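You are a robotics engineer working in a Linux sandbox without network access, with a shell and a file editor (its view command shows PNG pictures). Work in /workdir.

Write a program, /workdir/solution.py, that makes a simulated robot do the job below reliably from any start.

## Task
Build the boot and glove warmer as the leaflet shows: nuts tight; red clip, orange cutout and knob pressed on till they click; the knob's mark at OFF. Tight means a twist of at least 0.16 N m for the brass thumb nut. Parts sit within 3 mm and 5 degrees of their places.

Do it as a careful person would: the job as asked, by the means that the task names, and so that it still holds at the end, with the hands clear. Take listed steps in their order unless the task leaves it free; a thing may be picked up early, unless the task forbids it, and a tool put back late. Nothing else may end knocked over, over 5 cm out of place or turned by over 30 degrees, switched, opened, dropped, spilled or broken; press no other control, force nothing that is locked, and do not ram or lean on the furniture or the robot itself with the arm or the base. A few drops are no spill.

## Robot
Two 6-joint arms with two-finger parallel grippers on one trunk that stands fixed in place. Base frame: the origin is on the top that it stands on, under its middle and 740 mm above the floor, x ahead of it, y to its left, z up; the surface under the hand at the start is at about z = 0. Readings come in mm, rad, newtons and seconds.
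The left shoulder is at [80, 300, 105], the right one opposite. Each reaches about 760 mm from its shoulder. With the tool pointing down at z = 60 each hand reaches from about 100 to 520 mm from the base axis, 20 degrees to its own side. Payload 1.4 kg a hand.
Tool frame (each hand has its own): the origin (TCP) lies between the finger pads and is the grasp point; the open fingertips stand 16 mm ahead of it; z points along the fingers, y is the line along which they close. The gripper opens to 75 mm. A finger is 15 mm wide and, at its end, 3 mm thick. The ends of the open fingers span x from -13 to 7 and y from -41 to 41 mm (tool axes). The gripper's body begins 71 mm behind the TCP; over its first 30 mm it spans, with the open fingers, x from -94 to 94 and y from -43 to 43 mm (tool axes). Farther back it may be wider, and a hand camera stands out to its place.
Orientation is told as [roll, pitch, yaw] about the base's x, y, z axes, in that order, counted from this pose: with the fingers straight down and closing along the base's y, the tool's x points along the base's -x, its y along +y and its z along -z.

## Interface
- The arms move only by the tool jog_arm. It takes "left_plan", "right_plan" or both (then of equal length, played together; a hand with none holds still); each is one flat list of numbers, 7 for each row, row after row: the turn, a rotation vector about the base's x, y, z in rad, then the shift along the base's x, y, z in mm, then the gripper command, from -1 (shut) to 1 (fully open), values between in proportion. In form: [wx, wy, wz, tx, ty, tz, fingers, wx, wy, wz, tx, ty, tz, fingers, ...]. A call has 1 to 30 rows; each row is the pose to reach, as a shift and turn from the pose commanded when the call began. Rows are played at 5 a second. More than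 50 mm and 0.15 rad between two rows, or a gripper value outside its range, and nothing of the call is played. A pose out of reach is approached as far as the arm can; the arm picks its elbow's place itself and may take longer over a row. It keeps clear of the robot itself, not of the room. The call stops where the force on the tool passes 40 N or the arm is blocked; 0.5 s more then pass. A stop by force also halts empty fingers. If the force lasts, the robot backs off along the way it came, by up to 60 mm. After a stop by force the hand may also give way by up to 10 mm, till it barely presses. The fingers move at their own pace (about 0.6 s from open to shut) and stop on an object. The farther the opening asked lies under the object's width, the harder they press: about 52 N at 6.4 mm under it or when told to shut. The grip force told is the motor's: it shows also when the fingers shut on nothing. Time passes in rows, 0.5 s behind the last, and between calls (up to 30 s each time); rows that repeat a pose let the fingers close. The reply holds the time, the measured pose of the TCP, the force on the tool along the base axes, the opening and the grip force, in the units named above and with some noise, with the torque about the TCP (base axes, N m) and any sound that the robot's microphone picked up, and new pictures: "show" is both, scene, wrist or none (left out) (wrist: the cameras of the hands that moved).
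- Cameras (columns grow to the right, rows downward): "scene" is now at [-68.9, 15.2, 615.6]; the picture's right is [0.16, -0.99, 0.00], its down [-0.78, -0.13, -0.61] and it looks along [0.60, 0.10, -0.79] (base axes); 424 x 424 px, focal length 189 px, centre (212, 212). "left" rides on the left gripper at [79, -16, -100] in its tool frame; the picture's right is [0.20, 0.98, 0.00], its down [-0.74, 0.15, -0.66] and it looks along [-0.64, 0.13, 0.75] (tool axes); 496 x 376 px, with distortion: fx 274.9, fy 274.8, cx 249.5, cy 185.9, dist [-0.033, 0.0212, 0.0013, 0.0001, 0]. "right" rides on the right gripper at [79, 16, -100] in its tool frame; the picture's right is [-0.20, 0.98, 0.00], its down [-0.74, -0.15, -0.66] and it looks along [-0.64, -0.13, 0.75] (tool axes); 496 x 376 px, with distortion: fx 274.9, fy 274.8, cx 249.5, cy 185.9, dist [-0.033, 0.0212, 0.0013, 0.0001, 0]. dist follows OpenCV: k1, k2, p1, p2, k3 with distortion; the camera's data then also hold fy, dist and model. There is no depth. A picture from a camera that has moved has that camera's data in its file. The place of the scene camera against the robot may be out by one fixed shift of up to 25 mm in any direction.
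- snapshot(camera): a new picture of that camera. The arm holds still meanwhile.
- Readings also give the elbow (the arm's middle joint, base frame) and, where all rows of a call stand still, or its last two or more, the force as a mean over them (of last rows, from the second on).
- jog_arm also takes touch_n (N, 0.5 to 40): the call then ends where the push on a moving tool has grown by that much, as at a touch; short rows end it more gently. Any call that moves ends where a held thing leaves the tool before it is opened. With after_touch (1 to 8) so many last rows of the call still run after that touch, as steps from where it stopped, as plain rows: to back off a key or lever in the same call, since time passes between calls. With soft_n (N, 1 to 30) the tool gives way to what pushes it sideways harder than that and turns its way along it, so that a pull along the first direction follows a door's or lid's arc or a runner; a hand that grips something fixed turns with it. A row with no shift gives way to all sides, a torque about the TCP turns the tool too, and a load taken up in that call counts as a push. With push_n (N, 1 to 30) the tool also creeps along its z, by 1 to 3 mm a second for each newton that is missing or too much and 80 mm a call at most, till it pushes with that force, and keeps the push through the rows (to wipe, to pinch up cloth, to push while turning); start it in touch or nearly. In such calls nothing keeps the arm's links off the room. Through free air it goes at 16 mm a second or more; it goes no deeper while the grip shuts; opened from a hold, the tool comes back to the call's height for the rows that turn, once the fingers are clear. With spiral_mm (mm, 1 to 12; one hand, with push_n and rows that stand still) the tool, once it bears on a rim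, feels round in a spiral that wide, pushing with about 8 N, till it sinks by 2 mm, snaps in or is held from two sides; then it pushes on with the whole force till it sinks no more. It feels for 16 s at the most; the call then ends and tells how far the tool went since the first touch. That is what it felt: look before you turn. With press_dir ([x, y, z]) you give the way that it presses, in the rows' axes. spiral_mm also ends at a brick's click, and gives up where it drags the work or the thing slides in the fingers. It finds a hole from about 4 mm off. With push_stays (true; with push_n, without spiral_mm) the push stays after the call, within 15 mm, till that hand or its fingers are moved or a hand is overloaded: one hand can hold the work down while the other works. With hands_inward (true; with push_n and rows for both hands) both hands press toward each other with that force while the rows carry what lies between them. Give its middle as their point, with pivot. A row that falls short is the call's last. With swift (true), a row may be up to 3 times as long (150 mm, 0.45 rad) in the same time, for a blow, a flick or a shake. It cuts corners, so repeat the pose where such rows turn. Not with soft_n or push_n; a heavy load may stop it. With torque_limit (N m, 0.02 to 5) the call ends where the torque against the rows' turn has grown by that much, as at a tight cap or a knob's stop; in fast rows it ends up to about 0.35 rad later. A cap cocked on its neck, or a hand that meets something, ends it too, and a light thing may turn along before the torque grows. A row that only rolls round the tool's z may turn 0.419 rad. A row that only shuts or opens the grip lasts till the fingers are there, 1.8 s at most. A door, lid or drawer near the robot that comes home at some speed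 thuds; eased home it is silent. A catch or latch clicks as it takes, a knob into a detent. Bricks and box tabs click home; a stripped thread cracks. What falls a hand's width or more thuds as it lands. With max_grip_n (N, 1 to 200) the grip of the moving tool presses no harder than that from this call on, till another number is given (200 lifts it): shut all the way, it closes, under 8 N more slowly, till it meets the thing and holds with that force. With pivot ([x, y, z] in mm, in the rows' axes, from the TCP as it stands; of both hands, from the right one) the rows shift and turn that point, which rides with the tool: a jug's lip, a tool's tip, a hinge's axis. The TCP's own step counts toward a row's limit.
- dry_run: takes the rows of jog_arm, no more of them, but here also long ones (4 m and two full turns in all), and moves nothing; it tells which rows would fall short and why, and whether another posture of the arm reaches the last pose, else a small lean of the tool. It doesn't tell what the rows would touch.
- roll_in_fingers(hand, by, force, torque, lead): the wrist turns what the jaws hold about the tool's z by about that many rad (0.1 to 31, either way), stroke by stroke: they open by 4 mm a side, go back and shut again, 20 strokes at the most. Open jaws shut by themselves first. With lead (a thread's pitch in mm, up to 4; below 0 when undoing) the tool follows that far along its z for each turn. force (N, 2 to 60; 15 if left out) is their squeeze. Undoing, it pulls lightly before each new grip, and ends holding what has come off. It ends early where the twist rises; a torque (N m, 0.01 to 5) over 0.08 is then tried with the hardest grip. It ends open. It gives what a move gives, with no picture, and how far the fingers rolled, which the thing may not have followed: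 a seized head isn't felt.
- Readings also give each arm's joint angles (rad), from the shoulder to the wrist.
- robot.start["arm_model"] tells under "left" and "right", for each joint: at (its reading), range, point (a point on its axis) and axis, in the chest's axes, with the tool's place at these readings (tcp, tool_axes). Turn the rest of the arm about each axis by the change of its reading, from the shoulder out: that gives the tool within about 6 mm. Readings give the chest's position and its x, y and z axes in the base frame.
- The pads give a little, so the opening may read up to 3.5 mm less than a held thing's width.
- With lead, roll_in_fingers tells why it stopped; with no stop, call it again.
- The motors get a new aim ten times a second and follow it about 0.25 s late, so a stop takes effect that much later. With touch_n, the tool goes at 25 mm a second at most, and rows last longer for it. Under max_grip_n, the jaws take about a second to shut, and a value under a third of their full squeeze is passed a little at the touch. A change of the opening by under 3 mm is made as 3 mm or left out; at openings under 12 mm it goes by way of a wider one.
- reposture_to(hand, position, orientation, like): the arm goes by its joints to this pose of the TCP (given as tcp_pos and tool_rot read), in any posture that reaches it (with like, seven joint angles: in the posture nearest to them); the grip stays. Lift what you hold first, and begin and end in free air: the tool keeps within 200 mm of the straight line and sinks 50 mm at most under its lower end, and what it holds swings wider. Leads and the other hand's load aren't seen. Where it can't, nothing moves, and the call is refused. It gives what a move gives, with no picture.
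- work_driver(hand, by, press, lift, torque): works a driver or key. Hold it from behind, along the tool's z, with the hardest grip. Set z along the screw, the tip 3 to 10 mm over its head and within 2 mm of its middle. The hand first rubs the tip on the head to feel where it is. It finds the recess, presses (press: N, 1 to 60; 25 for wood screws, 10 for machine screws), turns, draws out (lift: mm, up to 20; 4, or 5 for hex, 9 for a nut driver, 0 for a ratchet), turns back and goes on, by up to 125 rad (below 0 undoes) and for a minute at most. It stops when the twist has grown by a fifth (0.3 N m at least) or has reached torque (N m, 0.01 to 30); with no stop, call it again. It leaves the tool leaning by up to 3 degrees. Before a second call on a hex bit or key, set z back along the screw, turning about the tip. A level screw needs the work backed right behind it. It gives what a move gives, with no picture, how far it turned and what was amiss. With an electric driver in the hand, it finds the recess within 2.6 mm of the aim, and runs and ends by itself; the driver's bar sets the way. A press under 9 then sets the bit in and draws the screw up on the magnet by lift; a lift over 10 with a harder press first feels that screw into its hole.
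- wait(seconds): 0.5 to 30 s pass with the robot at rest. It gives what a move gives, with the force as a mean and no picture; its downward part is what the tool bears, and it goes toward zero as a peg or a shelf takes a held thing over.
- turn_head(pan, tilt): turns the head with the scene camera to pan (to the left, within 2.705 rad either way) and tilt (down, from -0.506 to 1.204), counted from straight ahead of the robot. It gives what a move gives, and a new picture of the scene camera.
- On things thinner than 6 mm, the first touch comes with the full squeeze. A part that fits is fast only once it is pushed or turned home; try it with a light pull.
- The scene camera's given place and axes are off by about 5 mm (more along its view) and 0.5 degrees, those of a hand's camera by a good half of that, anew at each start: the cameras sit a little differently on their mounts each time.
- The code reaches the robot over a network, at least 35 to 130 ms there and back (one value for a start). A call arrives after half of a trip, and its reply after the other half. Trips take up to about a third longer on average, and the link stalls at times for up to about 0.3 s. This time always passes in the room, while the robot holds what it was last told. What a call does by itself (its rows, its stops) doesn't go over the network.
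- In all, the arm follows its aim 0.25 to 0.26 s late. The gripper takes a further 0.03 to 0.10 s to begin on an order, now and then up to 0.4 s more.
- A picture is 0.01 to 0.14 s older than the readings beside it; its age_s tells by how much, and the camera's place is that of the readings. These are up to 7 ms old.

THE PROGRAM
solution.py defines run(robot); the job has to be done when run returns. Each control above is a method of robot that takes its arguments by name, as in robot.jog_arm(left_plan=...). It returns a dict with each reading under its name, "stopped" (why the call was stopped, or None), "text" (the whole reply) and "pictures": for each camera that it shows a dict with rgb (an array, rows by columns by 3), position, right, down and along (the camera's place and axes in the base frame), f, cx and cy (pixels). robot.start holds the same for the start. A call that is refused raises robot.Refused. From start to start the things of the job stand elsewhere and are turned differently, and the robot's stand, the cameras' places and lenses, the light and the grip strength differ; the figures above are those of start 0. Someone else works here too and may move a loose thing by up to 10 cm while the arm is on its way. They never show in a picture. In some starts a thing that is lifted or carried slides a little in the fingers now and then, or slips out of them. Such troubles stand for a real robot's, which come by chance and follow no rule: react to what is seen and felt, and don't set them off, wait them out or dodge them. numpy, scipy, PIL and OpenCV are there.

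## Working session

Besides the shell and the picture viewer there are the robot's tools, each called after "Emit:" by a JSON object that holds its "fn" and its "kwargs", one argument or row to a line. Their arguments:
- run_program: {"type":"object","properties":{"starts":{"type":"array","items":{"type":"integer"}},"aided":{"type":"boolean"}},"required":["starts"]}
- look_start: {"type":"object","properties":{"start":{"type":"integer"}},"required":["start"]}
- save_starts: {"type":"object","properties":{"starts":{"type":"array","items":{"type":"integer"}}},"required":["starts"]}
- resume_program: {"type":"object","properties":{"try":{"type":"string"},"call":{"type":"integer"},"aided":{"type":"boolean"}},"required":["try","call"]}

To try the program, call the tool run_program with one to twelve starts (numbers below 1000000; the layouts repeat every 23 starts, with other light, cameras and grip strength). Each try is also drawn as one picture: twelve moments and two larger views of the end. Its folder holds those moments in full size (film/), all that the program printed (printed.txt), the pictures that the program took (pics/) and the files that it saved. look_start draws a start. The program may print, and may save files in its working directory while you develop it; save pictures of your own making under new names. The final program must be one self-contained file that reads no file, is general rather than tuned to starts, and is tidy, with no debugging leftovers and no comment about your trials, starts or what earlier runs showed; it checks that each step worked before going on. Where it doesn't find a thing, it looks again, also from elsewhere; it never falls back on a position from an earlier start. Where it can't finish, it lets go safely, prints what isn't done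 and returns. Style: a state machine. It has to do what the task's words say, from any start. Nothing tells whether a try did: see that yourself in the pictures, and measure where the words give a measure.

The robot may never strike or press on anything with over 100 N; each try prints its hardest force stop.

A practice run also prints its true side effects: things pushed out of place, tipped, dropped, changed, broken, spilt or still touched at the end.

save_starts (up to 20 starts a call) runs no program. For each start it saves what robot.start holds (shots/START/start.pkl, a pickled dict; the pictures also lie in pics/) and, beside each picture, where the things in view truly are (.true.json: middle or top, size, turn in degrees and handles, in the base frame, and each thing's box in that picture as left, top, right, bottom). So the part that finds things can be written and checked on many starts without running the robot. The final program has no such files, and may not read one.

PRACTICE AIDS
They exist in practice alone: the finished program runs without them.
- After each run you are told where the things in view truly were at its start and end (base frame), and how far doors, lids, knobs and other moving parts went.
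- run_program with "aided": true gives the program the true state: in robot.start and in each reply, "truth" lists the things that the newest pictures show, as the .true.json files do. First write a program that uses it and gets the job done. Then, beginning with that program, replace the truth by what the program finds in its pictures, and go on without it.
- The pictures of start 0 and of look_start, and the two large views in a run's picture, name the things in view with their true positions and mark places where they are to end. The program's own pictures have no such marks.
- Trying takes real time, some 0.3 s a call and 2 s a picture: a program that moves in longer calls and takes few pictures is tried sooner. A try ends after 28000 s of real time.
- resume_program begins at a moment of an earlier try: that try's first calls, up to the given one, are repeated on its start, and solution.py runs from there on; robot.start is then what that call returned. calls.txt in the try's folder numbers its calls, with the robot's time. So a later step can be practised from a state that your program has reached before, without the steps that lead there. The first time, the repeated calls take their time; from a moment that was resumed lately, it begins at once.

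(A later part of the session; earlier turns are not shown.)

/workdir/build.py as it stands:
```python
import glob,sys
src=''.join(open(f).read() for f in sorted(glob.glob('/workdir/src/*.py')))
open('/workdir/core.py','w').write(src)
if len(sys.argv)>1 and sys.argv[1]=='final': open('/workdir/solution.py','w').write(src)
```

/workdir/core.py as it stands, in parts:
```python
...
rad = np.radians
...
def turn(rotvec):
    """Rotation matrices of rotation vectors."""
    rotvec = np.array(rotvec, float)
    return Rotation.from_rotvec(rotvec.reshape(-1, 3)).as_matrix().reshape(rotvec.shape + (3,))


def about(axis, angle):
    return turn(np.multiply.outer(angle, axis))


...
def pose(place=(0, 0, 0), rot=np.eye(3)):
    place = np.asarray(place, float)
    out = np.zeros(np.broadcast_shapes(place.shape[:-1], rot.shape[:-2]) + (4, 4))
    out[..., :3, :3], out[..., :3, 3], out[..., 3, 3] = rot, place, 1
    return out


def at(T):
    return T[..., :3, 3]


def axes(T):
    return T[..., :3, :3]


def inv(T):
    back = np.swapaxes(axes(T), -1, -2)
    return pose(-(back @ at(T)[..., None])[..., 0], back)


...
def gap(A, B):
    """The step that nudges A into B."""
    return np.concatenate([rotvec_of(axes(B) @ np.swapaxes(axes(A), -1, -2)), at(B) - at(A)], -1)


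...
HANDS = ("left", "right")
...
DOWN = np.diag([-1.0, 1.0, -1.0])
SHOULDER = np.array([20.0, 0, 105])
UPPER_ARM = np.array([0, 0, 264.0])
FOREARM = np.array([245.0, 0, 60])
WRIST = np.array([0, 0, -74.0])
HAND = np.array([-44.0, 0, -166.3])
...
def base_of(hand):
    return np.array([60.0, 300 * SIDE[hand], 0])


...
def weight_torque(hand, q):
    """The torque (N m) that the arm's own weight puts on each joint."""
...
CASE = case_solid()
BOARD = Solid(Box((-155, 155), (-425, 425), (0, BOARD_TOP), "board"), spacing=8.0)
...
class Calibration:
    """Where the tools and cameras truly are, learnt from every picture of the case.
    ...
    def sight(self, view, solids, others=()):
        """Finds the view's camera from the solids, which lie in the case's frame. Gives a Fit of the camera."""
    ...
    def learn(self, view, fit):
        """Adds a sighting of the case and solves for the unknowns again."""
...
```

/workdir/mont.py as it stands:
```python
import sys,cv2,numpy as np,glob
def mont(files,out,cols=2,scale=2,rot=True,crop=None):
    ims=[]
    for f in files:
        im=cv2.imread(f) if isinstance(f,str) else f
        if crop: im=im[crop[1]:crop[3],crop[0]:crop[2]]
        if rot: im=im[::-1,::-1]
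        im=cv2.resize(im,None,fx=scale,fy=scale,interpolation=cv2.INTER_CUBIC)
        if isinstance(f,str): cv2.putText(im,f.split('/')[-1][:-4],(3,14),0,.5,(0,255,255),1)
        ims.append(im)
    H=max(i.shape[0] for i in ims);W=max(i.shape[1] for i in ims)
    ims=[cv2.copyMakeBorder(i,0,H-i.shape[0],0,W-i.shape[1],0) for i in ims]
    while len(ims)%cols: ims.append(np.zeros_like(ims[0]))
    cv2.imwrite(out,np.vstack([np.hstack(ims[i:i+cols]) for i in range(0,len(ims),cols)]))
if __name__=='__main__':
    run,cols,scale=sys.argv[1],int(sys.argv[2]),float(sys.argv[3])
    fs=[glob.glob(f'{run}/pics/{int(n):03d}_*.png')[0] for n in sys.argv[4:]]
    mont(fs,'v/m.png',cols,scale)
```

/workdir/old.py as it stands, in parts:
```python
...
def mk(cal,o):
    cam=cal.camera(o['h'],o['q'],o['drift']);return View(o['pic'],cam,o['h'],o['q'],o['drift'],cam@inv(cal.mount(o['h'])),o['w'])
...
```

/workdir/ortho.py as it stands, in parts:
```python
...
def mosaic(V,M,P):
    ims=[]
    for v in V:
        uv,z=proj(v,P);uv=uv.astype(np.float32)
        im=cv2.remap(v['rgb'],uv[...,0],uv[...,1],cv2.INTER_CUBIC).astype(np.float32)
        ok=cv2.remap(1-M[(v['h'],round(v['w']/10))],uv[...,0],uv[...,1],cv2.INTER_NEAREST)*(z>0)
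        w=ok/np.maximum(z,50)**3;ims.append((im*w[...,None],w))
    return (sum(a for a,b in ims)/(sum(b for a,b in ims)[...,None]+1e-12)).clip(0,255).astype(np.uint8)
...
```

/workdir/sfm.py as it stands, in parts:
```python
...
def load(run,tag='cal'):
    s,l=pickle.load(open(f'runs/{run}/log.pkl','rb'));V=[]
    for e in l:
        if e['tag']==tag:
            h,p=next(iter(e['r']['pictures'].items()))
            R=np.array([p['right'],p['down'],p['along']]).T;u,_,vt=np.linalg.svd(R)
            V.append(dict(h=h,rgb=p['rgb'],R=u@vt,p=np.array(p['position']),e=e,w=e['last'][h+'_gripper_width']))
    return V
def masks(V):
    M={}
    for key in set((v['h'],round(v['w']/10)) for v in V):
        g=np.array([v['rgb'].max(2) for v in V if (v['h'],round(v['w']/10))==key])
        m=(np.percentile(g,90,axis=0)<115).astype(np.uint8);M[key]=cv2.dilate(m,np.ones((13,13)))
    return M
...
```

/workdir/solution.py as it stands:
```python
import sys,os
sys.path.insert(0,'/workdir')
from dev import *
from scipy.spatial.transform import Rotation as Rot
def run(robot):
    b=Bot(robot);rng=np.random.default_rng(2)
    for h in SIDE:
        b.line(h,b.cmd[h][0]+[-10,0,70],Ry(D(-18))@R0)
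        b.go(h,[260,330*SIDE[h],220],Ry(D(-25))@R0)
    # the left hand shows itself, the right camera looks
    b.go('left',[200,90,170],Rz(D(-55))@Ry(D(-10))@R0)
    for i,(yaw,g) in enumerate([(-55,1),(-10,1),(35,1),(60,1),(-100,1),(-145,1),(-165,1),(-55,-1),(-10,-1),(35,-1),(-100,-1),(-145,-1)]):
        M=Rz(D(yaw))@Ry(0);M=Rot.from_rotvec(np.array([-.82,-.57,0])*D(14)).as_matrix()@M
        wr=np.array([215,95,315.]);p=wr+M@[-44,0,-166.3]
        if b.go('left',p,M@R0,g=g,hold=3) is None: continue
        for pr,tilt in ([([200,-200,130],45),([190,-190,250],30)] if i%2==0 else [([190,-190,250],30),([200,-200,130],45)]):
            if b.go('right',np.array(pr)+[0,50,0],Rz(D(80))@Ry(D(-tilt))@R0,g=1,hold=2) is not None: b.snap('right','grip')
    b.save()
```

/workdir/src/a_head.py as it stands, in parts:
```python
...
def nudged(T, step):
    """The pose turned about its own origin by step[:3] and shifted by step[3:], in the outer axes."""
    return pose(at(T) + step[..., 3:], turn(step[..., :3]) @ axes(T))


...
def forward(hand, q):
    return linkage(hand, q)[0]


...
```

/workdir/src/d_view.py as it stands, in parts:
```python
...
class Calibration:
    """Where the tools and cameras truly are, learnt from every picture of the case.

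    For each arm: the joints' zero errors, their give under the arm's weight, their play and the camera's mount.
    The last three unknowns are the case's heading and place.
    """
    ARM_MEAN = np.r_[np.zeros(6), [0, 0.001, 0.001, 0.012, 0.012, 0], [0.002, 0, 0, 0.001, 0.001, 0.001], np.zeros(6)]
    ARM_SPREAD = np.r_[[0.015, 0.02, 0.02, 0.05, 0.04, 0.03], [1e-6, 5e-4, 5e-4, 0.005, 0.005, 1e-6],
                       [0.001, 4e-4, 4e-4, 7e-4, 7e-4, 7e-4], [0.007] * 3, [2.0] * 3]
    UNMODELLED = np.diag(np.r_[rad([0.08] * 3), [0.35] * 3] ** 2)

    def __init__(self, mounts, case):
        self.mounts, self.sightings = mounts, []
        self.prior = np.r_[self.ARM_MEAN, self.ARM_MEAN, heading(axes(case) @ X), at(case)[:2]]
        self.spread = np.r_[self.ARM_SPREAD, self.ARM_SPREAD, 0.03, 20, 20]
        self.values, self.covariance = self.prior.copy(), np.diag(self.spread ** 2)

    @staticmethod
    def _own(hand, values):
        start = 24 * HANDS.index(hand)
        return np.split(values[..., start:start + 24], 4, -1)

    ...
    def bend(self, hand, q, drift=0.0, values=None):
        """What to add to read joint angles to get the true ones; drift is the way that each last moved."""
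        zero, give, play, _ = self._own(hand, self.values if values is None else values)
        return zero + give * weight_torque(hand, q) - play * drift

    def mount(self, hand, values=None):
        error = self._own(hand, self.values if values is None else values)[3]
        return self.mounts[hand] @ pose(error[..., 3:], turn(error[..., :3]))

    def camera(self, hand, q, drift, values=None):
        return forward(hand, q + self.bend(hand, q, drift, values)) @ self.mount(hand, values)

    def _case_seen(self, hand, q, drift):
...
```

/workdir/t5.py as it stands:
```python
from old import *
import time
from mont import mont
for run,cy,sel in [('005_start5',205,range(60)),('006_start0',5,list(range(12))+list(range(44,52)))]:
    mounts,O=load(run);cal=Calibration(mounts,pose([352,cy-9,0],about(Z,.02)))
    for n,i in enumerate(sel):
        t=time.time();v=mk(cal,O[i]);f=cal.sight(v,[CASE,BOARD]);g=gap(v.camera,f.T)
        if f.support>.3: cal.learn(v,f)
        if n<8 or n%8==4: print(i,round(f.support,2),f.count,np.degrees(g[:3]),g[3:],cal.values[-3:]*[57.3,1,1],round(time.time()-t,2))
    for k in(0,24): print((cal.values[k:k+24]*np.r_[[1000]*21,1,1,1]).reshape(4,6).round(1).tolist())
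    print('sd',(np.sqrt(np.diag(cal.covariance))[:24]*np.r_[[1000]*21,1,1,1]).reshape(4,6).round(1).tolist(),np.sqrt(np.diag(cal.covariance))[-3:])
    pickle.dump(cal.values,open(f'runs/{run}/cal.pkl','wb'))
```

View /workdir/v/m.png

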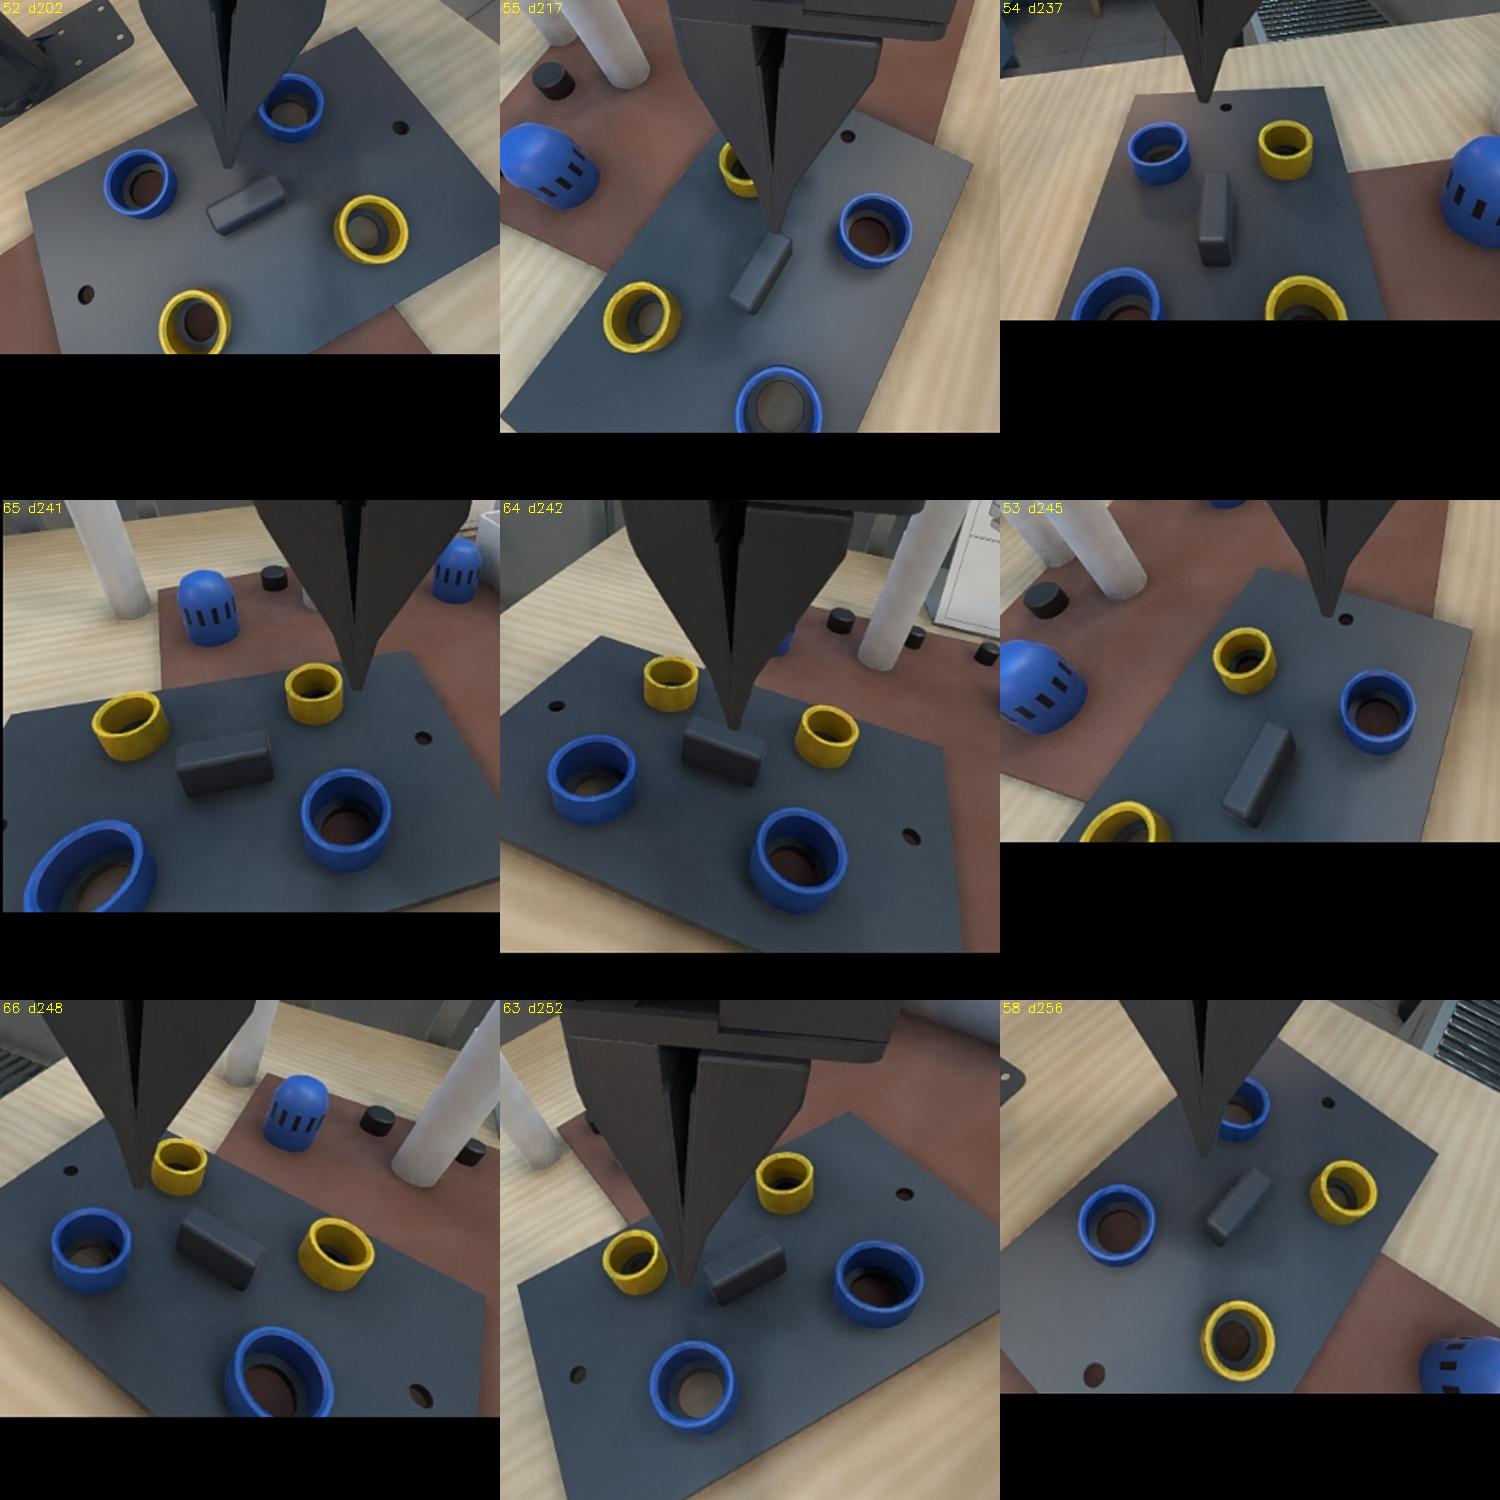

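View /workdir/v/m1.png

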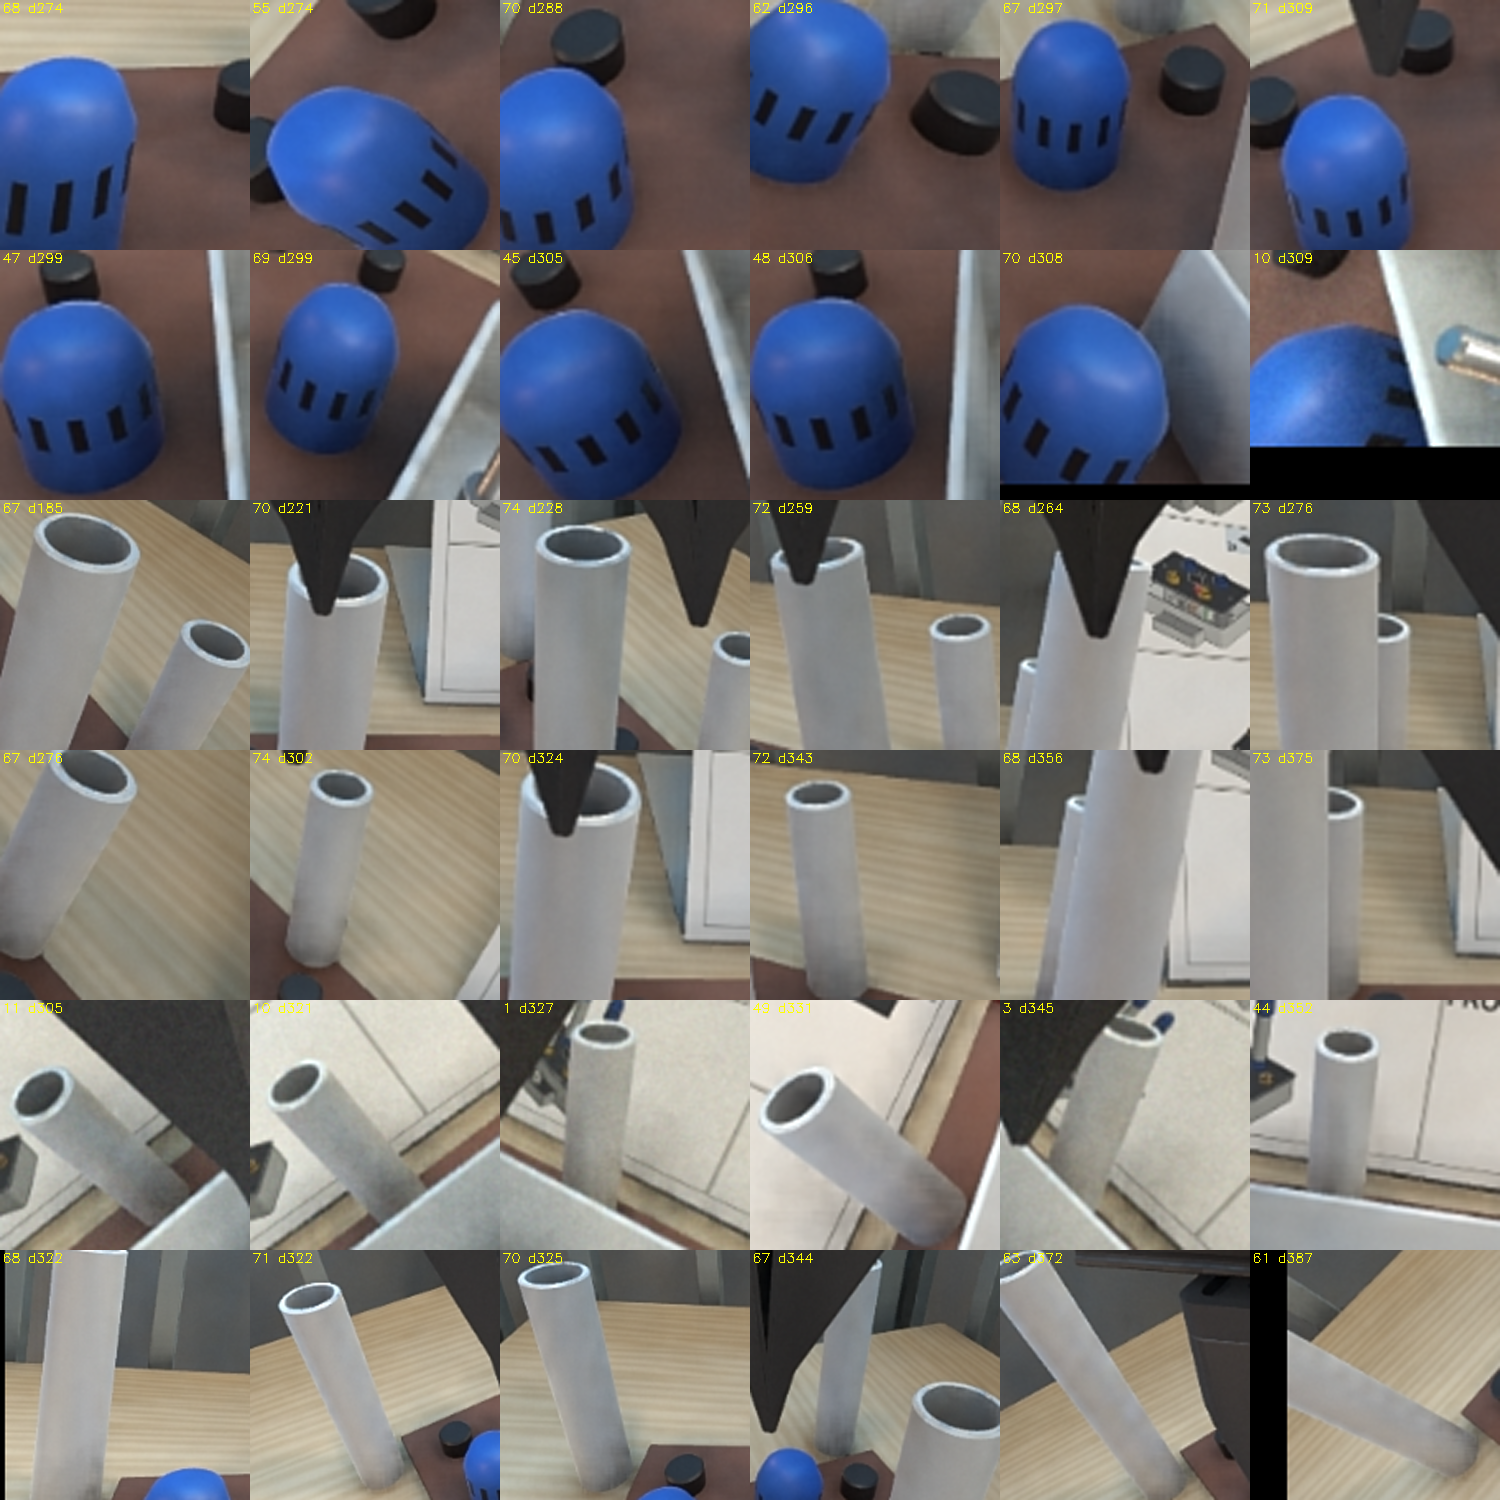

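```bash
cd /workdir && python3 t5.py; python3 -c "
import json
print(json.load(open('shots/0/pics/000_scene.true.json')))
print(open('runs/006_start0/printed.txt').read()[:1500])"
```

```text
0 0.75 1135 [ 0.16 -2.9   2.18] [  0.41 -11.76  -0.05] [  0.08 356.18 204.75] 1.01
1 0.68 1505 [-0.18 -0.06 -0.11] [ 3.53  1.4  -0.55] [  0.45 353.84 206.98] 0.5
2 0.71 1167 [ 0.23 -0.26  0.09] [-0.93 -0.23 -1.79] [  0.34 353.46 205.97] 0.06
3 0.7 1248 [ 0.36 -0.16  0.09] [ 0.79 -2.59 -0.71] [  0.18 353.03 206.31] 0.48
4 0.67 1666 [ 0.27 -0.09 -0.01] [-0.56 -0.15 -0.88] [  0.26 352.6  206.57] 0.07
5 0.71 1027 [ 0.17 -0.02 -0.05] [-1.04 -0.15 -0.42] [  0.31 352.91 206.15] 0.06
6 0.73 1219 [-0.33  0.05 -0.05] [0.34 1.21 0.96] [  0.27 352.9  205.94] 0.06
7 0.72 1202 [-0.17  0.02  0.07] [0.03 0.91 0.06] [  0.22 353.26 205.74] 0.06
12 0.73 1106 [-0.14 -0.03  0.09] [-0.2   0.66  0.56] [  0.14 353.59 205.54] 0.06
20 0.65 1435 [ 0.12  0.   -0.04] [-0.05 -0.53  0.23] [  0.1  353.55 205.42] 0.08
28 0.71 1455 [ 0.09 -0.11 -0.01] [-0.39 -0.08 -0.6 ] [  0.15 353.53 205.71] 0.07
36 0.75 1272 [-0.04 -0.04 -0.  ] [ 0.47 -0.22  0.04] [  0.19 353.26 205.82] 0.07
44 0.75 1015 [-0.18 -0.15 -0.01] [-0.43  0.33 -0.03] [  0.17 353.22 205.82] 0.06
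52 0.69 1328 [-0.1  -0.08 -0.01] [-0.35  0.54 -0.07] [  0.16 353.22 205.82] 0.07
[[2.7, -6.1, -0.2, -38.2, 6.3, 14.1], [0.0, 0.3, 1.0, 4.7, -0.8, 0.0], [2.1, 0.1, 0.0, 0.8, 1.0, 0.5], [-7.2, 3.3, -1.0, 1.5, 0.0, -2.7]]
[[0.0, 0.0, 0.0, 0.0, 0.0, 0.0], [0.0, 1.0, 1.0, 12.0, 12.0, 0.0], [2.0, 0.0, 0.0, 1.0, 1.0, 1.0], [0.0, 0.0, 0.0, 0.0, 0.0, 0.0]]
sd [[13.1, 2.0, 4.0, 1.9, 0.5, 6.4], [0.0, 0.2, 0.5, 1.0, 2.2, 0.0], [0.2, 0.2, 0.2, 0.2, 0.2, 0.2], [0.5, 4.1, 4.7, 0.8, 0.4, 0.4]] [0.01 1.28 3.86]
0 0.73 1444 [ 1.24 -2.25  2.4 ] [  2.18 -10.1    2.5 ] [ -0.09 354.4    1.52] 0.92
1 0.74 1280 [ 0.26 -0.03 -0.08] [ 2.12 -1.89  1.14] [  0.14 352.31   3.01] 0.43
2 0.76 1320 [ 0.23 -0.38 -0.04] [ 0.1  -1.86 -1.23] [  0.33 354.77   4.66] 0.06
3 0.74 1316 [ 0.08 -0.1   0.18] [ 0.48 -0.15 -0.03] [  0.35 354.86   4.99] 0.06
4 0.72 1414 [-0.03  0.31 -0.04] [0.55 0.27 1.6 ] [  0.26 354.55   5.11] 0.06
5 0.75 1227 [ 0.02  0.03 -0.13] [0.75 0.12 1.04] [  0.29 354.17   4.85] 0.06
6 0.72 1377 [-0.09  0.08 -0.09] [0.   0.55 0.73] [  0.24 354.07   4.89] 0.06
7 0.75 1329 [-0.04  0.06 -0.19] [-0.56  0.44 -0.5 ] [  0.22 354.38   5.54] 0.06
44 0.75 1271 [3.15 0.2  2.16] [12.52 -0.34 -1.19] [  1.26 348.9    9.45] 0.88
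[[27.4, 4.5, -4.4, 48.3, 36.1, 30.0], [0.0, 0.6, 1.0, 8.6, 8.2, 0.0], [2.6, 0.3, -0.1, 0.6, 0.4, 0.9], [-3.3, 1.0, 1.4, -1.2, -3.0, -0.1]]
[[31.6, 3.5, -20.9, -21.7, -18.2, 24.5], [0.0, 0.5, 0.9, 8.6, 8.6, -0.0], [2.2, 0.4, -0.2, 0.7, 0.9, 0.7], [-2.3, 2.3, -0.1, 0.1, 0.8, -1.9]]
sd [[3.3, 6.7, 8.7, 4.9, 2.0, 8.0], [0.0, 0.4, 0.5, 4.2, 4.4, 0.0], [0.5, 0.3, 0.3, 0.5, 0.5, 0.5], [1.8, 4.3, 4.9, 0.9, 0.8, 0.9]] [0.   1.12 1.28]
{'time_s': 0.0, 'things': [{'name': 'white fan wheel', 'centre': [446.0, -179.0, 20.0], 'size': [56.0, 56.0, 28.0], 'yaw': 9.0, 'tilt': 0, 'foot_top_z': [6.0, 34.0], 'box': [273, 200, 289, 215]}, {'name': 'copper heater block', 'centre': [455.0, -275.0, 26.0], 'size': [24.0, 56.0, 40.0], 'yaw': -90.0, 'tilt': 0, 'foot_top_z': [6.0, 46.0], 'box': [300, 199, 312, 216]}, {'name': 'green dust filter', 'centre': [455.0, -330.0, 29.0], 'size': [12.0, 56.0, 46.0], 'yaw': -90.0, 'tilt': 0, 'foot_top_z': [6.0, 52.0], 'box': [315, 200, 326, 218]}, {'name': 'black charcoal filter', 'centre': [519.0, -432.0, 23.0], 'size': [16.0, 56.0, 46.0], 'yaw': -9.0, 'tilt': 0, 'foot_top_z': [0.0, 46.0]}, {'name': 'black warmer deck', 'centre': [261.0, 396.0, 22.0], 'size': [260.0, 160.0, 32.0], 'yaw': 82.0, 'tilt': 0, 'foot_top_z': [6.0, 38.0], 'box': [86, 209, 169, 256]}, {'name': 'long air pipe', 'centre': [478.0, 452.0, 75.0], 'size': [32.0, 32.0, 150.0], 'yaw': 67.0, 'tilt': 0, 'foot_top_z': [0.0, 150.0], 'box': [133, 169, 142, 190]}, {'name': 'blue boot nozzle', 'centre': [408.0, 388.0, 32.0], 'size': [40.0, 40.0, 52.0], 'yaw': 70.0, 'tilt': 0, 'foot_top_z': [6.0, 58.0], 'box': [138, 189, 150, 203]}, {'name': 'short air pipe', 'centre': [496.0, 279.0, 51.0], 'size': [26.0, 26.0, 90.0], 'yaw': 57.0, 'tilt': 0, 'foot_top_z': [6.0, 96.0], 'box': [172, 174, 178, 190]}, {'name':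 'yellow glove nozzle', 'centre': [285.0, -285.0, 32.0], 'size': [34.0, 34.0, 52.0], 'yaw': -90.0, 'tilt': 0, 'foot_top_z': [6.0, 58.0], 'box': [308, 238, 323, 253]}, {'name': 'long air pipe', 'centre': [421.0, 293.0, 81.0], 'size': [32.0, 32.0, 150.0], 'yaw': -12.0, 'tilt': 0, 'foot_top_z': [6.0, 156.0], 'box': [156, 170, 171, 203]}, {'name': 'blue boot nozzle', 'centre': [389.0, 174.0, 32.0], 'size': [40.0, 40.0, 52.0], 'yaw': 180.0, 'tilt': 0, 'foot_top_z': [6.0, 58.0], 'box': [187, 199, 198, 213]}, {'name': 'short air pipe', 'centre': [483.0, 45.0, 51.0], 'size': [26.0, 26.0, 90.0], 'yaw': -63.0, 'tilt': 0, 'foot_top_z': [6.0, 96.0], 'box': [224, 179, 231, 198]}, {'name': 'yellow glove nozzle', 'centre': [285.0, -365.0, 32.0], 'size': [34.0, 34.0, 52.0], 'yaw': -90.0, 'tilt': 0, 'foot_top_z': [6.0, 58.0], 'box': [332, 242, 348, 256]}, {'name': 'red fan clip', 'centre': [490.0, -79.0, 12.0], 'size': [16.0, 16.0, 12.0], 'yaw': 125.0, 'tilt': 0, 'foot_top_z': [6.0, 18.0]}, {'name': 'orange thermal cutout', 'centre': [443.0, -376.0, 14.0], 'size': [16.0, 16.0, 30.0], 'yaw': -137.0, 'tilt': 90, 'foot_top_z': [6.0, 22.0], 'box': [327, 212, 335, 219]}, {'name': 'brass thumb nut', 'centre': [460.0, -443.0, 8.0], 'size': [30.0, 30.0, 16.0], 'yaw': 171.0, 'tilt': 0, 'foot_top_z': [0.0, 16.0], 'box': [343, 211, 352, 218]}]}
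REACH 1 ['left hand out of reach, approached as far as the arm can: row 3 (row 3: joint 4 at its end (1 is at the shoulder); short by 12.0 mm and 0.0 rad)']
```

```bash
cd /workdir && cat > e1.py <<'E'
from old import *
from scipy.optimize import least_squares
import core
def sights(run,cy,sel):
    mounts,O=load(run);cal=Calibration(mounts,pose([345,cy,0]))
    for i in sel:
        v=mk(cal,O[i]);f=cal.sight(v,[CASE,BOARD])
        if f.support>.3: cal.learn(v,f)
    return mounts,cal.sightings
def fk(h,q,p):
    base=pose(base_of(h)+p[0:3],turn([p[3],p[4],0]))
    T=base@pose([0,0,0],about(Z,q[:,0]))@pose(SHOULDER+[p[5],p[6],0],about(Y,q[:,1]))@pose(UPPER_ARM+[0,0,p[7]],about(Y,q[:,2]-np.pi/2))@pose(FOREARM+[p[8],0,0],about(Y,q[:,3]-np.pi/2))@pose(WRIST+[0,0,p[9]],about(X,q[:,4]))@pose([0,0,0],about(Z,q[:,5]))@pose(HAND,DOWN)
    return T
def solve(mounts,S,h,case,extra,name):
    own=[s[1:] for s in S if s[0]==h];q,dr,seen,info=(np.array(c) for c in zip(*own))
    L=np.linalg.cholesky(info);tq=weight_torque(h,q)
    sp=np.r_[Calibration.ARM_SPREAD,extra];mu=np.r_[Calibration.ARM_MEAN,np.zeros(len(extra))];mu[9:11]=.007;sp[0]=.03
    def res(x,full=False):
        v=mu+x*sp;cam=fk(h,q+v[:6]+v[6:12]*tq-v[12:18]*dr,v[24:])@mounts[h]@pose(v[21:24],turn(v[18:21]))
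        g=gap(inv(case)@cam,seen)
        if full: return g
        return np.r_[np.einsum('nij,ni->nj',L,g).ravel(),x]
    r=least_squares(res,np.zeros(len(sp)));v=mu+r.x*sp;g=res(r.x,True)
    print(name,h,len(q),'cost',round(2*r.cost,1),'rms',np.degrees(g[:,:3].std(0)),g[:,3:].std(0),'\n    zero',v[:6]*1000,'give',v[7:11]*1000,'mount',v[18:21]*1000,v[21:24],'\n    extra',v[24:]*[1,1,1,1e3,1e3,1,1,1,1,1])
if __name__=='__main__':
  for run,cy,sel,hs in [('005_start5',205,range(60),['left']),('006_start0',5,list(range(12))+list(range(44,52)),HANDS)]:
    mounts,S=sights(run,cy,sel)
    for h in hs:
        e=1e-6
        for name,ex in [('none',[e]*10),('base',[8,8,4,e,e]+[e]*5),('base6',[8,8,4,.01,.01]+[e]*5),('links',[e]*5+[5]*5),('all',[8,8,4,.01,.01]+[3]*5)]:
            solve(mounts,S,h,pose([345,cy,0]),ex,name)
E
python3 e1.py
```

```text
none left 60 cost 754.9 rms [0.23 0.19 0.09] [0.74 1.3  1.05] 
    zero [ -9.81 -41.7   51.87 -56.66   7.34  23.26] give [ 2.4  -0.36  7.48  6.55] mount [-7.46  3.51 -1.34] [ 1.48  3.75 -7.04] 
    extra [-0. -0. -0.  0. -0. -0.  0.  0.  0.  0.]
base left 60 cost 169.0 rms [0.1  0.09 0.07] [0.34 0.32 0.48] 
    zero [  0.06  -5.83   0.13 -38.56   6.33  14.18] give [ 0.29  0.96  4.35 -2.02] mount [-7.3   3.29 -0.99] [ 1.53  0.13 -2.75] 
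    extra [-8.03 -0.   -0.03  0.   -0.    0.   -0.    0.    0.   -0.  ]
base6 left 60 cost 106.4 rms [0.07 0.09 0.06] [0.28 0.3  0.39] 
    zero [ -1.85   0.22   3.45 -40.95   2.82  16.66] give [0.67 0.95 6.49 7.87] mount [-6.11  3.3  -1.43] [ 1.66 -0.57 -1.9 ] 
    extra [ -6.3    1.24   1.37   1.19 -10.81  -0.     0.     0.    -0.     0.  ]
links left 60 cost 339.7 rms [0.12 0.08 0.08] [0.39 0.94 0.47] 
    zero [ -3.34  -3.94  -2.21 -38.72   6.96  17.43] give [ 0.24  1.12  4.46 -1.23] mount [-7.43  3.17 -1.16] [ 1.44  5.77 -8.99] 
    extra [-0.    0.   -0.    0.   -0.   -7.   -1.81 -1.52 -0.89 -6.92]
all left 60 cost 104.1 rms [0.07 0.09 0.06] [0.28 0.28 0.39] 
    zero [ -1.86   0.45   1.78 -39.98   2.89  16.69] give [0.63 1.01 6.91 7.2 ] mount [-6.16  3.29 -1.4 ] [ 1.64 -0.02 -2.5 ] 
    extra [ -5.8    1.12   1.7    1.23 -10.47  -0.96  -0.07  -0.06   0.26  -1.31]
none left 8 cost 58.5 rms [0.07 0.06 0.04] [0.4  0.65 0.81] 
    zero [ 16.    28.26 -29.47  52.06  33.07  10.78] give [-0.01  1.06  6.48  1.26] mount [-2.13  0.46  2.3 ] [-1.2  -3.15  0.54] 
    extra [-0.  0.  0.  0.  0. -0.  0. -0.  0.  0.]
base left 8 cost 31.6 rms [0.05 0.04 0.05] [0.4  0.26 0.54] 
    zero [ 6.29 -3.05  3.09 48.96 34.64 19.77] give [0.73 1.04 4.38 5.08] mount [-3.56  0.49  1.16] [-0.91 -2.53 -0.9 ] 
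    extra [ 7.62 -3.69 -1.04  0.   -0.   -0.   -0.    0.    0.    0.  ]
base6 left 8 cost 23.3 rms [0.04 0.03 0.06] [0.27 0.19 0.32] 
    zero [ 2.23 -3.48  4.37 50.25 24.27 25.69] give [0.77 1.04 4.77 6.73] mount [-2.7   0.44  0.5 ] [-0.81 -2.4  -0.89] 
    extra [ 12.24  -0.99  -1.52   6.25 -10.99   0.    -0.     0.    -0.     0.  ]
links left 8 cost 35.1 rms [0.07 0.06 0.04] [0.34 0.59 0.55] 
    zero [18.25 -2.1  -5.85 54.37 33.3   8.47] give [0.88 1.   7.03 1.93] mount [-2.82 -0.25  1.29] [-0.89 -4.04  0.94] 
    extra [-0.    0.    0.    0.   -0.    1.72 -0.92 -1.1   5.67  0.94]
all left 8 cost 21.1 rms [0.05 0.03 0.06] [0.22 0.21 0.3 ] 
    zero [ 4.3  -5.77  3.53 52.08 25.23 23.58] give [0.93 1.03 6.54 6.01] mount [-2.65  0.2   0.57] [-0.88 -2.37 -0.99] 
    extra [ 11.29  -0.35  -0.31   5.13 -10.3   -0.11  -0.75  -1.26   1.85  -0.67]
none right 12 cost 128.3 rms [0.23 0.11 0.07] [0.45 1.1  0.73] 
    zero [ 21.34 -21.75  20.25 -35.91 -21.63   4.36] give [ 0.68  0.81  2.57 11.71] mount [-3.65  0.65 -0.78] [ 0.47  2.65 -4.15] 
    extra [-0. -0.  0. -0. -0. -0.  0. -0. -0. -0.]
base right 12 cost 49.0 rms [0.08 0.09 0.08] [0.38 0.4  0.76] 
    zero [ -2.67   0.64 -18.03 -20.89 -17.99  26.86] give [0.51 0.89 5.29 5.94] mount [-2.4   2.55  0.19] [ 0.01  1.47 -2.57] 
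    extra [-10.42   1.99  -1.02  -0.    -0.    -0.     0.     0.     0.    -0.  ]
base6 right 12 cost 21.5 rms [0.05 0.06 0.06] [0.16 0.26 0.25] 
    zero [  3.7    4.08  -7.6  -30.22  -9.42  18.04] give [0.78 1.02 5.31 8.25] mount [-1.01  2.94  1.54] [-0.15  1.43 -1.99] 
    extra [ -5.69  -1.53   1.45  -2.76 -14.39   0.    -0.    -0.     0.    -0.  ]
links right 12 cost 84.6 rms [0.13 0.07 0.07] [0.42 0.84 0.58] 
    zero [  9.6   -5.62  -5.27 -28.92 -20.79  14.89] give [0.62 1.03 6.28 6.73] mount [-2.64  2.58 -0.11] [ 0.61  4.11 -5.46] 
    extra [ 0.   -0.   -0.   -0.   -0.    1.46  4.18 -4.64 -3.79  1.09]
all right 12 cost 19.3 rms [0.06 0.06 0.06] [0.14 0.26 0.19] 
    zero [  4.55  -1.83  -5.38 -27.4   -8.96  17.2 ] give [0.88 0.98 5.54 7.41] mount [-1.02  2.8   1.67] [-0.25  0.69 -1.07] 
    extra [ -7.17  -2.77   0.83  -3.42 -14.79   1.94  -0.72   0.79   0.87   0.03]
```

```bash
cd /workdir && python3 - <<'E'
import re
s=open('src/d_view.py').read()
s=s.replace('''    For each arm: the joints' zero errors, their give under the arm's weight, their play and the camera's mount.
    The last three unknowns are the case's heading and place.
    """
    ARM_MEAN = np.r_[np.zeros(6), [0, 0.001, 0.001, 0.012, 0.012, 0], [0.002, 0, 0, 0.001, 0.001, 0.001], np.zeros(6)]
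    ARM_SPREAD = np.r_[[0.015, 0.02, 0.02, 0.05, 0.04, 0.03], [1e-6, 5e-4, 5e-4, 0.005, 0.005, 1e-6],
                       [0.001, 4e-4, 4e-4, 7e-4, 7e-4, 7e-4], [0.007] * 3, [2.0] * 3]
''','''    For each arm: the joints' zero errors, their give under the arm's weight, their play, the camera's mount and
    the arm's footing. The last three unknowns are the case's heading and place.
    """
    ARM_MEAN = np.r_[np.zeros(6), [0, 8e-4, 0.001, 0.0065, 0.007, 0], [0.0022, 2e-4, 0, 8e-4, 8e-4, 8e-4], np.zeros(12)]
    ARM_SPREAD = np.r_[[0.01, 0.01, 0.012, 0.04, 0.03, 0.03], [1e-6, 3e-4, 3e-4, 0.002, 0.002, 1e-6],
                       [7e-4, 3e-4, 3e-4, 5e-4, 5e-4, 5e-4], [0.005] * 3, [2.0] * 3, [0.01, 0.01, 1e-6, 7, 7, 3]]
''')
s=s.replace('''        start = 24 * HANDS.index(hand)
        return np.split(values[..., start:start + 24], 4, -1)''','''        start = 30 * HANDS.index(hand)
        return np.split(values[..., start:start + 30], 5, -1)''')
s=s.replace("zero, give, play, _ = self._own(hand, self.values if values is None else values)","zero, give, play = self._own(hand, self.values if values is None else values)[:3]")
s=s.replace('''    def camera(self, hand, q, drift, values=None):
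        return forward(hand, q + self.bend(hand, q, drift, values)) @ self.mount(hand, values)
''','''    def footing(self, hand, values=None):
        error = self._own(hand, self.values if values is None else values)[4]
        return nudged(pose(base_of(hand)), error) @ pose(-base_of(hand))

    def tool(self, hand, q, drift=0.0, values=None):
        """The true pose of the tool at these read joint angles."""
        return self.footing(hand, values) @ forward(hand, q + self.bend(hand, q, drift, values))

    def camera(self, hand, q, drift, values=None):
        return self.tool(hand, q, drift, values) @ self.mount(hand, values)
''')
open('src/d_view.py','w').write(s)
E
python3 build.py; cat > t5.py <<'E'
from old import *
import time
for run,cy,sel in [('005_start5',205,range(60)),('006_start0',5,list(range(12))+list(range(44,52))+list(range(12,44))+list(range(52,75)))]:
    mounts,O=load(run);cal=Calibration(mounts,pose([345,cy,0]));cal.spread[-3:]=[1e-4,.01,.01];cal.covariance=np.diag(cal.spread**2)
    for n,i in enumerate(sel):
        t=time.time();v=mk(cal,O[i]);f=cal.sight(v,[CASE,BOARD]);g=gap(v.camera,f.T)
        if f.support>.3: cal.learn(v,f)
        if n<4 or n%8==4 or n>19 and cy==5: print(i,round(f.support,2),f.count,np.degrees(g[:3]),g[3:],round(time.time()-t,2))
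    for k in(0,30): print((cal.values[k:k+30]*np.r_[[1000]*21,1,1,1,[1000]*3,1,1,1]).reshape(5,6).round(1).tolist())
    pickle.dump(cal.values,open(f'runs/{run}/cal.pkl','wb'))
E
python3 t5.py
```

```text
0 0.75 1135 [ 0.21 -2.87  1.04] [-6.3  -0.81 -0.5 ] 0.95
1 0.68 1506 [-0.28  0.   -0.11] [2.18 1.12 0.69] 0.44
2 0.71 1181 [ 0.04 -0.25  0.09] [-0.8  -0.02 -1.47] 0.06
3 0.7 1250 [0.17 0.13 0.08] [ 0.39 -2.25  0.04] 0.42
4 0.66 1666 [ 0.16 -0.07 -0.02] [-0.25  0.19 -0.4 ] 0.06
12 0.73 1107 [-0.06  0.07  0.09] [0.16 0.29 0.33] 0.06
20 0.65 1434 [ 0.01  0.02 -0.03] [-0.29 -0.25  0.24] 0.06
28 0.71 1454 [ 0.   -0.07 -0.04] [-0.22  0.02 -0.03] 0.07
36 0.75 1272 [-0.02  0.02 -0.03] [ 0.2   0.09 -0.2 ] 0.07
44 0.75 1016 [-0.1  -0.13 -0.04] [-0.43  0.23 -0.21] 0.06
52 0.69 1330 [-0.11 -0.03 -0.01] [-0.23  0.39  0.06] 0.07
[[-1.9, 1.1, 3.0, -40.9, 2.8, 18.2], [0.0, 0.7, 1.0, 6.2, 7.4, 0.0], [2.4, 0.2, 0.1, 0.6, 1.2, 0.6], [-5.9, 2.3, -0.4, 1.8, -0.4, -2.0], [1.2, -11.6, -0.0, -6.3, 1.3, 1.2]]
[[0.0, 0.0, 0.0, 0.0, 0.0, 0.0], [0.0, 0.8, 1.0, 6.5, 7.0, 0.0], [2.2, 0.2, 0.0, 0.8, 0.8, 0.8], [0.0, 0.0, 0.0, 0.0, 0.0, 0.0], [0.0, 0.0, 0.0, 0.0, 0.0, 0.0]]
0 0.73 1444 [ 1.1  -2.15  1.29] [-6.42  3.25  2.39] 0.93
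1 0.74 1280 [ 0.03 -0.06 -0.15] [ 1.78 -1.47  0.47] 0.43
2 0.76 1318 [ 0.13 -0.26 -0.01] [ 0.39 -1.79 -0.76] 0.06
3 0.73 1312 [ 0.04 -0.05  0.09] [ 0.08 -0.21 -0.42] 0.06
4 0.72 1410 [-0.06  0.2  -0.04] [ 0.37 -0.38  0.45] 0.06
44 0.75 1271 [3.28 0.29 1.8 ] [ 3.63  0.68 -1.64] 0.8
12 0.74 978 [-0.14  0.17  0.14] [0.54 0.97 0.48] 0.06
13 0.72 51 [ 0.11  0.26 -0.  ] [-0.88  0.57 -0.45] 0.04
14 0.88 47 [ 0.05  0.08 -0.01] [ 0.95  0.11 -2.98] 0.05
15 0.8 43 [ 0.19  0.05 -0.01] [ 0.26  0.22 -0.3 ] 0.04
16 0.93 57 [-0.02  0.04  0.04] [-1.18  0.72  0.28] 0.05
17 0.8 65 [-0.08  0.04  0.01] [-0.29  0.69  0.15] 0.05
18 0.77 110 [-0.32 -0.09  0.19] [-0.53 -0.08 -2.13] 0.05
19 0.69 390 [ 0.08 -0.32 -0.11] [-0.24 -0.04 -0.05] 0.05
20 0.79 76 [ 0.09 -0.12 -0.06] [ 0.02 -0.71  0.07] 0.05
21 0.98 49 [0.08 0.13 0.04] [ 0.31 -0.15  0.35] 0.05
22 0.82 48 [-0.21  0.03  0.07] [ 0.07  0.11 -1.84] 0.05
23 0.83 38 [ 0.14 -0.03 -0.04] [0.23 0.14 0.01] 0.05
24 0.7 110 [0.18 0.1  0.02] [ 0.17 -0.76 -0.32] 0.05
25 0.89 33 [ 0.09 -0.05 -0.03] [0.16 0.02 0.14] 0.05
26 0.92 60 [ 0.    0.06 -0.  ] [-0.57  0.14  0.66] 0.05
27 0.86 132 [ 0.05  0.01 -0.07] [-0.22  0.61  0.58] 0.05
28 0.86 32 [ 0.03 -0.08 -0.02] [ 0.33 -0.03  0.13] 0.05
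29 0.86 97 [ 0.2  -0.03 -0.15] [-0.33 -0.16 -0.17] 0.05
30 0.87 42 [ 0.08 -0.02 -0.01] [ 0.17  0.15 -0.12] 0.05
31 0.76 113 [ 0.23  0.01 -0.06] [-0.15  0.02 -0.08] 0.05
32 0.94 55 [0.01 0.01 0.  ] [-0.09 -0.26 -0.15] 0.05
33 0.78 47 [-0.09 -0.07 -0.03] [ 0.31 -0.18 -0.12] 0.05
34 0.83 81 [-0.04 -0.05  0.04] [ 0.19 -0.13  0.21] 0.05
35 0.64 1129 [-0.07  0.04  0.16] [1.3  0.07 0.66] 0.07
36 0.76 646 [ 0.12 -0.   -0.02] [-0.01 -0.9  -0.28] 0.06
37 0.66 52 [ 0.03 -0.02  0.02] [0.2  0.04 0.11] 0.05
38 0.88 48 [ 0.01 -0.02 -0.08] [-0.03 -0.25  0.13] 0.05
39 0.8 42 [ 0.07  0.   -0.04] [ 0.05 -0.1   0.1 ] 0.05
40 0.64 54 [ 0.13 -0.02 -0.08] [ 0.1  -0.13 -0.06] 0.05
41 0.81 68 [ 0.12 -0.07 -0.09] [ 0.12 -0.38 -0.08] 0.05
42 0.73 594 [ 0.19 -0.07 -0.03] [ 0.55 -1.39 -0.45] 0.06
43 0.7 732 [-0.1   0.08 -0.01] [-0.08  0.02  0.41] 0.06
52 0.0 0 [0. 0. 0.] [0. 0. 0.] 0.01
53 0.5 118 [-1.06  0.95  0.04] [  5.7   -7.65 -12.15] 0.37
54 0.12 46 [ 0.1  -0.01 -0.04] [ 0.97  0.34 -0.08] 0.04
55 0.4 76 [ 0.07 -0.15  0.19] [1.1  1.66 1.24] 0.06
56 0.64 524 [-0.04 -0.2   0.27] [-1.88  1.76  3.62] 0.06
57 0.43 81 [ 0.21 -0.35  0.02] [-0.03 -0.23  0.79] 0.05
58 0.19 54 [ 0.25 -0.04  0.08] [-0.23 -0.12  0.15] 0.04
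59 0.62 404 [ 0.1  -0.2   0.25] [0.48 1.01 0.78] 0.06
60 0.42 296 [ 0.1  -0.11  0.08] [-0.95  2.2  -0.48] 0.06
61 0.49 128 [ 0.11 -0.16 -0.03] [-0.71  0.52  0.87] 0.06
62 0.37 60 [ 0.13 -0.16  0.02] [ 0.3  -0.2   0.02] 0.05
63 0.39 127 [ 0.16 -0.09  0.13] [-0.56  0.07  0.57] 0.06
64 0.3 105 [ 0.   -0.03 -0.02] [ 0.88 -0.46 -0.09] 0.04
65 0.62 901 [ 0.01 -0.39  0.27] [-1.73  0.82  0.23] 0.07
66 0.43 78 [ 0.22 -0.03  0.14] [0.48 0.84 0.23] 0.06
67 0.35 69 [-0.04 -0.04  0.04] [-0.01  0.26  0.2 ] 0.05
68 0.56 488 [ 0.04 -0.74 -0.04] [-1.34  2.61 -1.18] 0.06
69 0.81 498 [-0.02 -0.1   0.11] [-0.94 -0.6  -0.09] 0.06
70 0.88 174 [ 0.07 -0.2   0.11] [ 0.35  0.6  -0.4 ] 0.06
71 0.69 568 [ 0.01 -0.16  0.09] [-0.27  0.2  -0.67] 0.06
72 0.69 65 [0.02 0.   0.03] [0.06 0.35 0.12] 0.06
73 0.71 1229 [ 0.2  -0.07  0.06] [ 0.33 -0.54 -0.02] 0.07
74 0.55 58 [-0.02  0.01  0.02] [0.05 0.08 0.09] 0.06
[[-4.0, 4.1, 7.7, 54.3, 22.1, 32.7], [0.0, 0.6, 0.9, 4.3, 7.3, 0.0], [2.3, 0.5, 0.1, 0.4, 0.7, 0.6], [-2.4, 0.3, -0.4, -0.4, -0.3, -2.2], [-1.0, -23.1, -0.0, 16.8, -1.7, -5.5]]
[[3.3, 2.7, -1.5, -29.9, -11.4, 19.6], [0.0, 0.8, 0.9, 5.6, 6.8, -0.0], [2.4, 0.5, -0.0, 0.3, 1.3, 0.7], [-0.6, 2.2, 1.1, 0.0, 2.7, -3.0], [2.5, -15.6, 0.0, -4.8, 0.9, -0.8]]
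```

```bash
cd /workdir && cat > e2.py <<'E'
import old,pickle,numpy as np,cv2
from core import *
import fitgeo as F
from mont import mont
run='006_start0'
mounts,O=old.load(run);cal=Calibration(mounts,pose([345,5,0]));cal.spread[-3:]=[1e-4,.01,.01];cal.covariance=np.diag(cal.spread**2)
for i in list(range(12))+list(range(44,52))+[73,71,69]+list(range(12,44)):
    v=old.mk(cal,O[i]);f=cal.sight(v,[CASE,BOARD])
    if f.support>.5: cal.learn(v,f)
pickle.dump(cal.values,open(f'runs/{run}/cal.pkl','wb'))
V=F.load(run);M=F.masks(V);print(len(V),len(O))
for v,o in zip(V,O):
    c=old.mk(cal,o).camera;v['R']=axes(c).copy();v['p']=at(c).copy()
pickle.dump((V,M),open('v6.pkl','wb'))
T=pose([261,396,6],about(Z,rad(82-90+180)))
def pl(V,z,s=4):
    xs=np.arange(95,-95,-1/s);ys=np.arange(145,-145,-1/s);Yg,Xg=np.meshgrid(ys,xs)
    im=F.mosaic(V,M,np.stack([Xg,Yg,Xg*0+z],-1)@axes(T).T+at(T))[:,:,::-1].copy()
    for y in range(-140,141,20):
        for x in range(-80,81,20): cv2.circle(im,(int((145-y)*s),int((95-x)*s)),2,(0,0,255),-1)
    return im
cv2.imwrite('v/m.png',np.vstack([pl(V[52:67],4),pl(V[52:67],24)]))
E
python3 e2.py
```

```text
75 75
```

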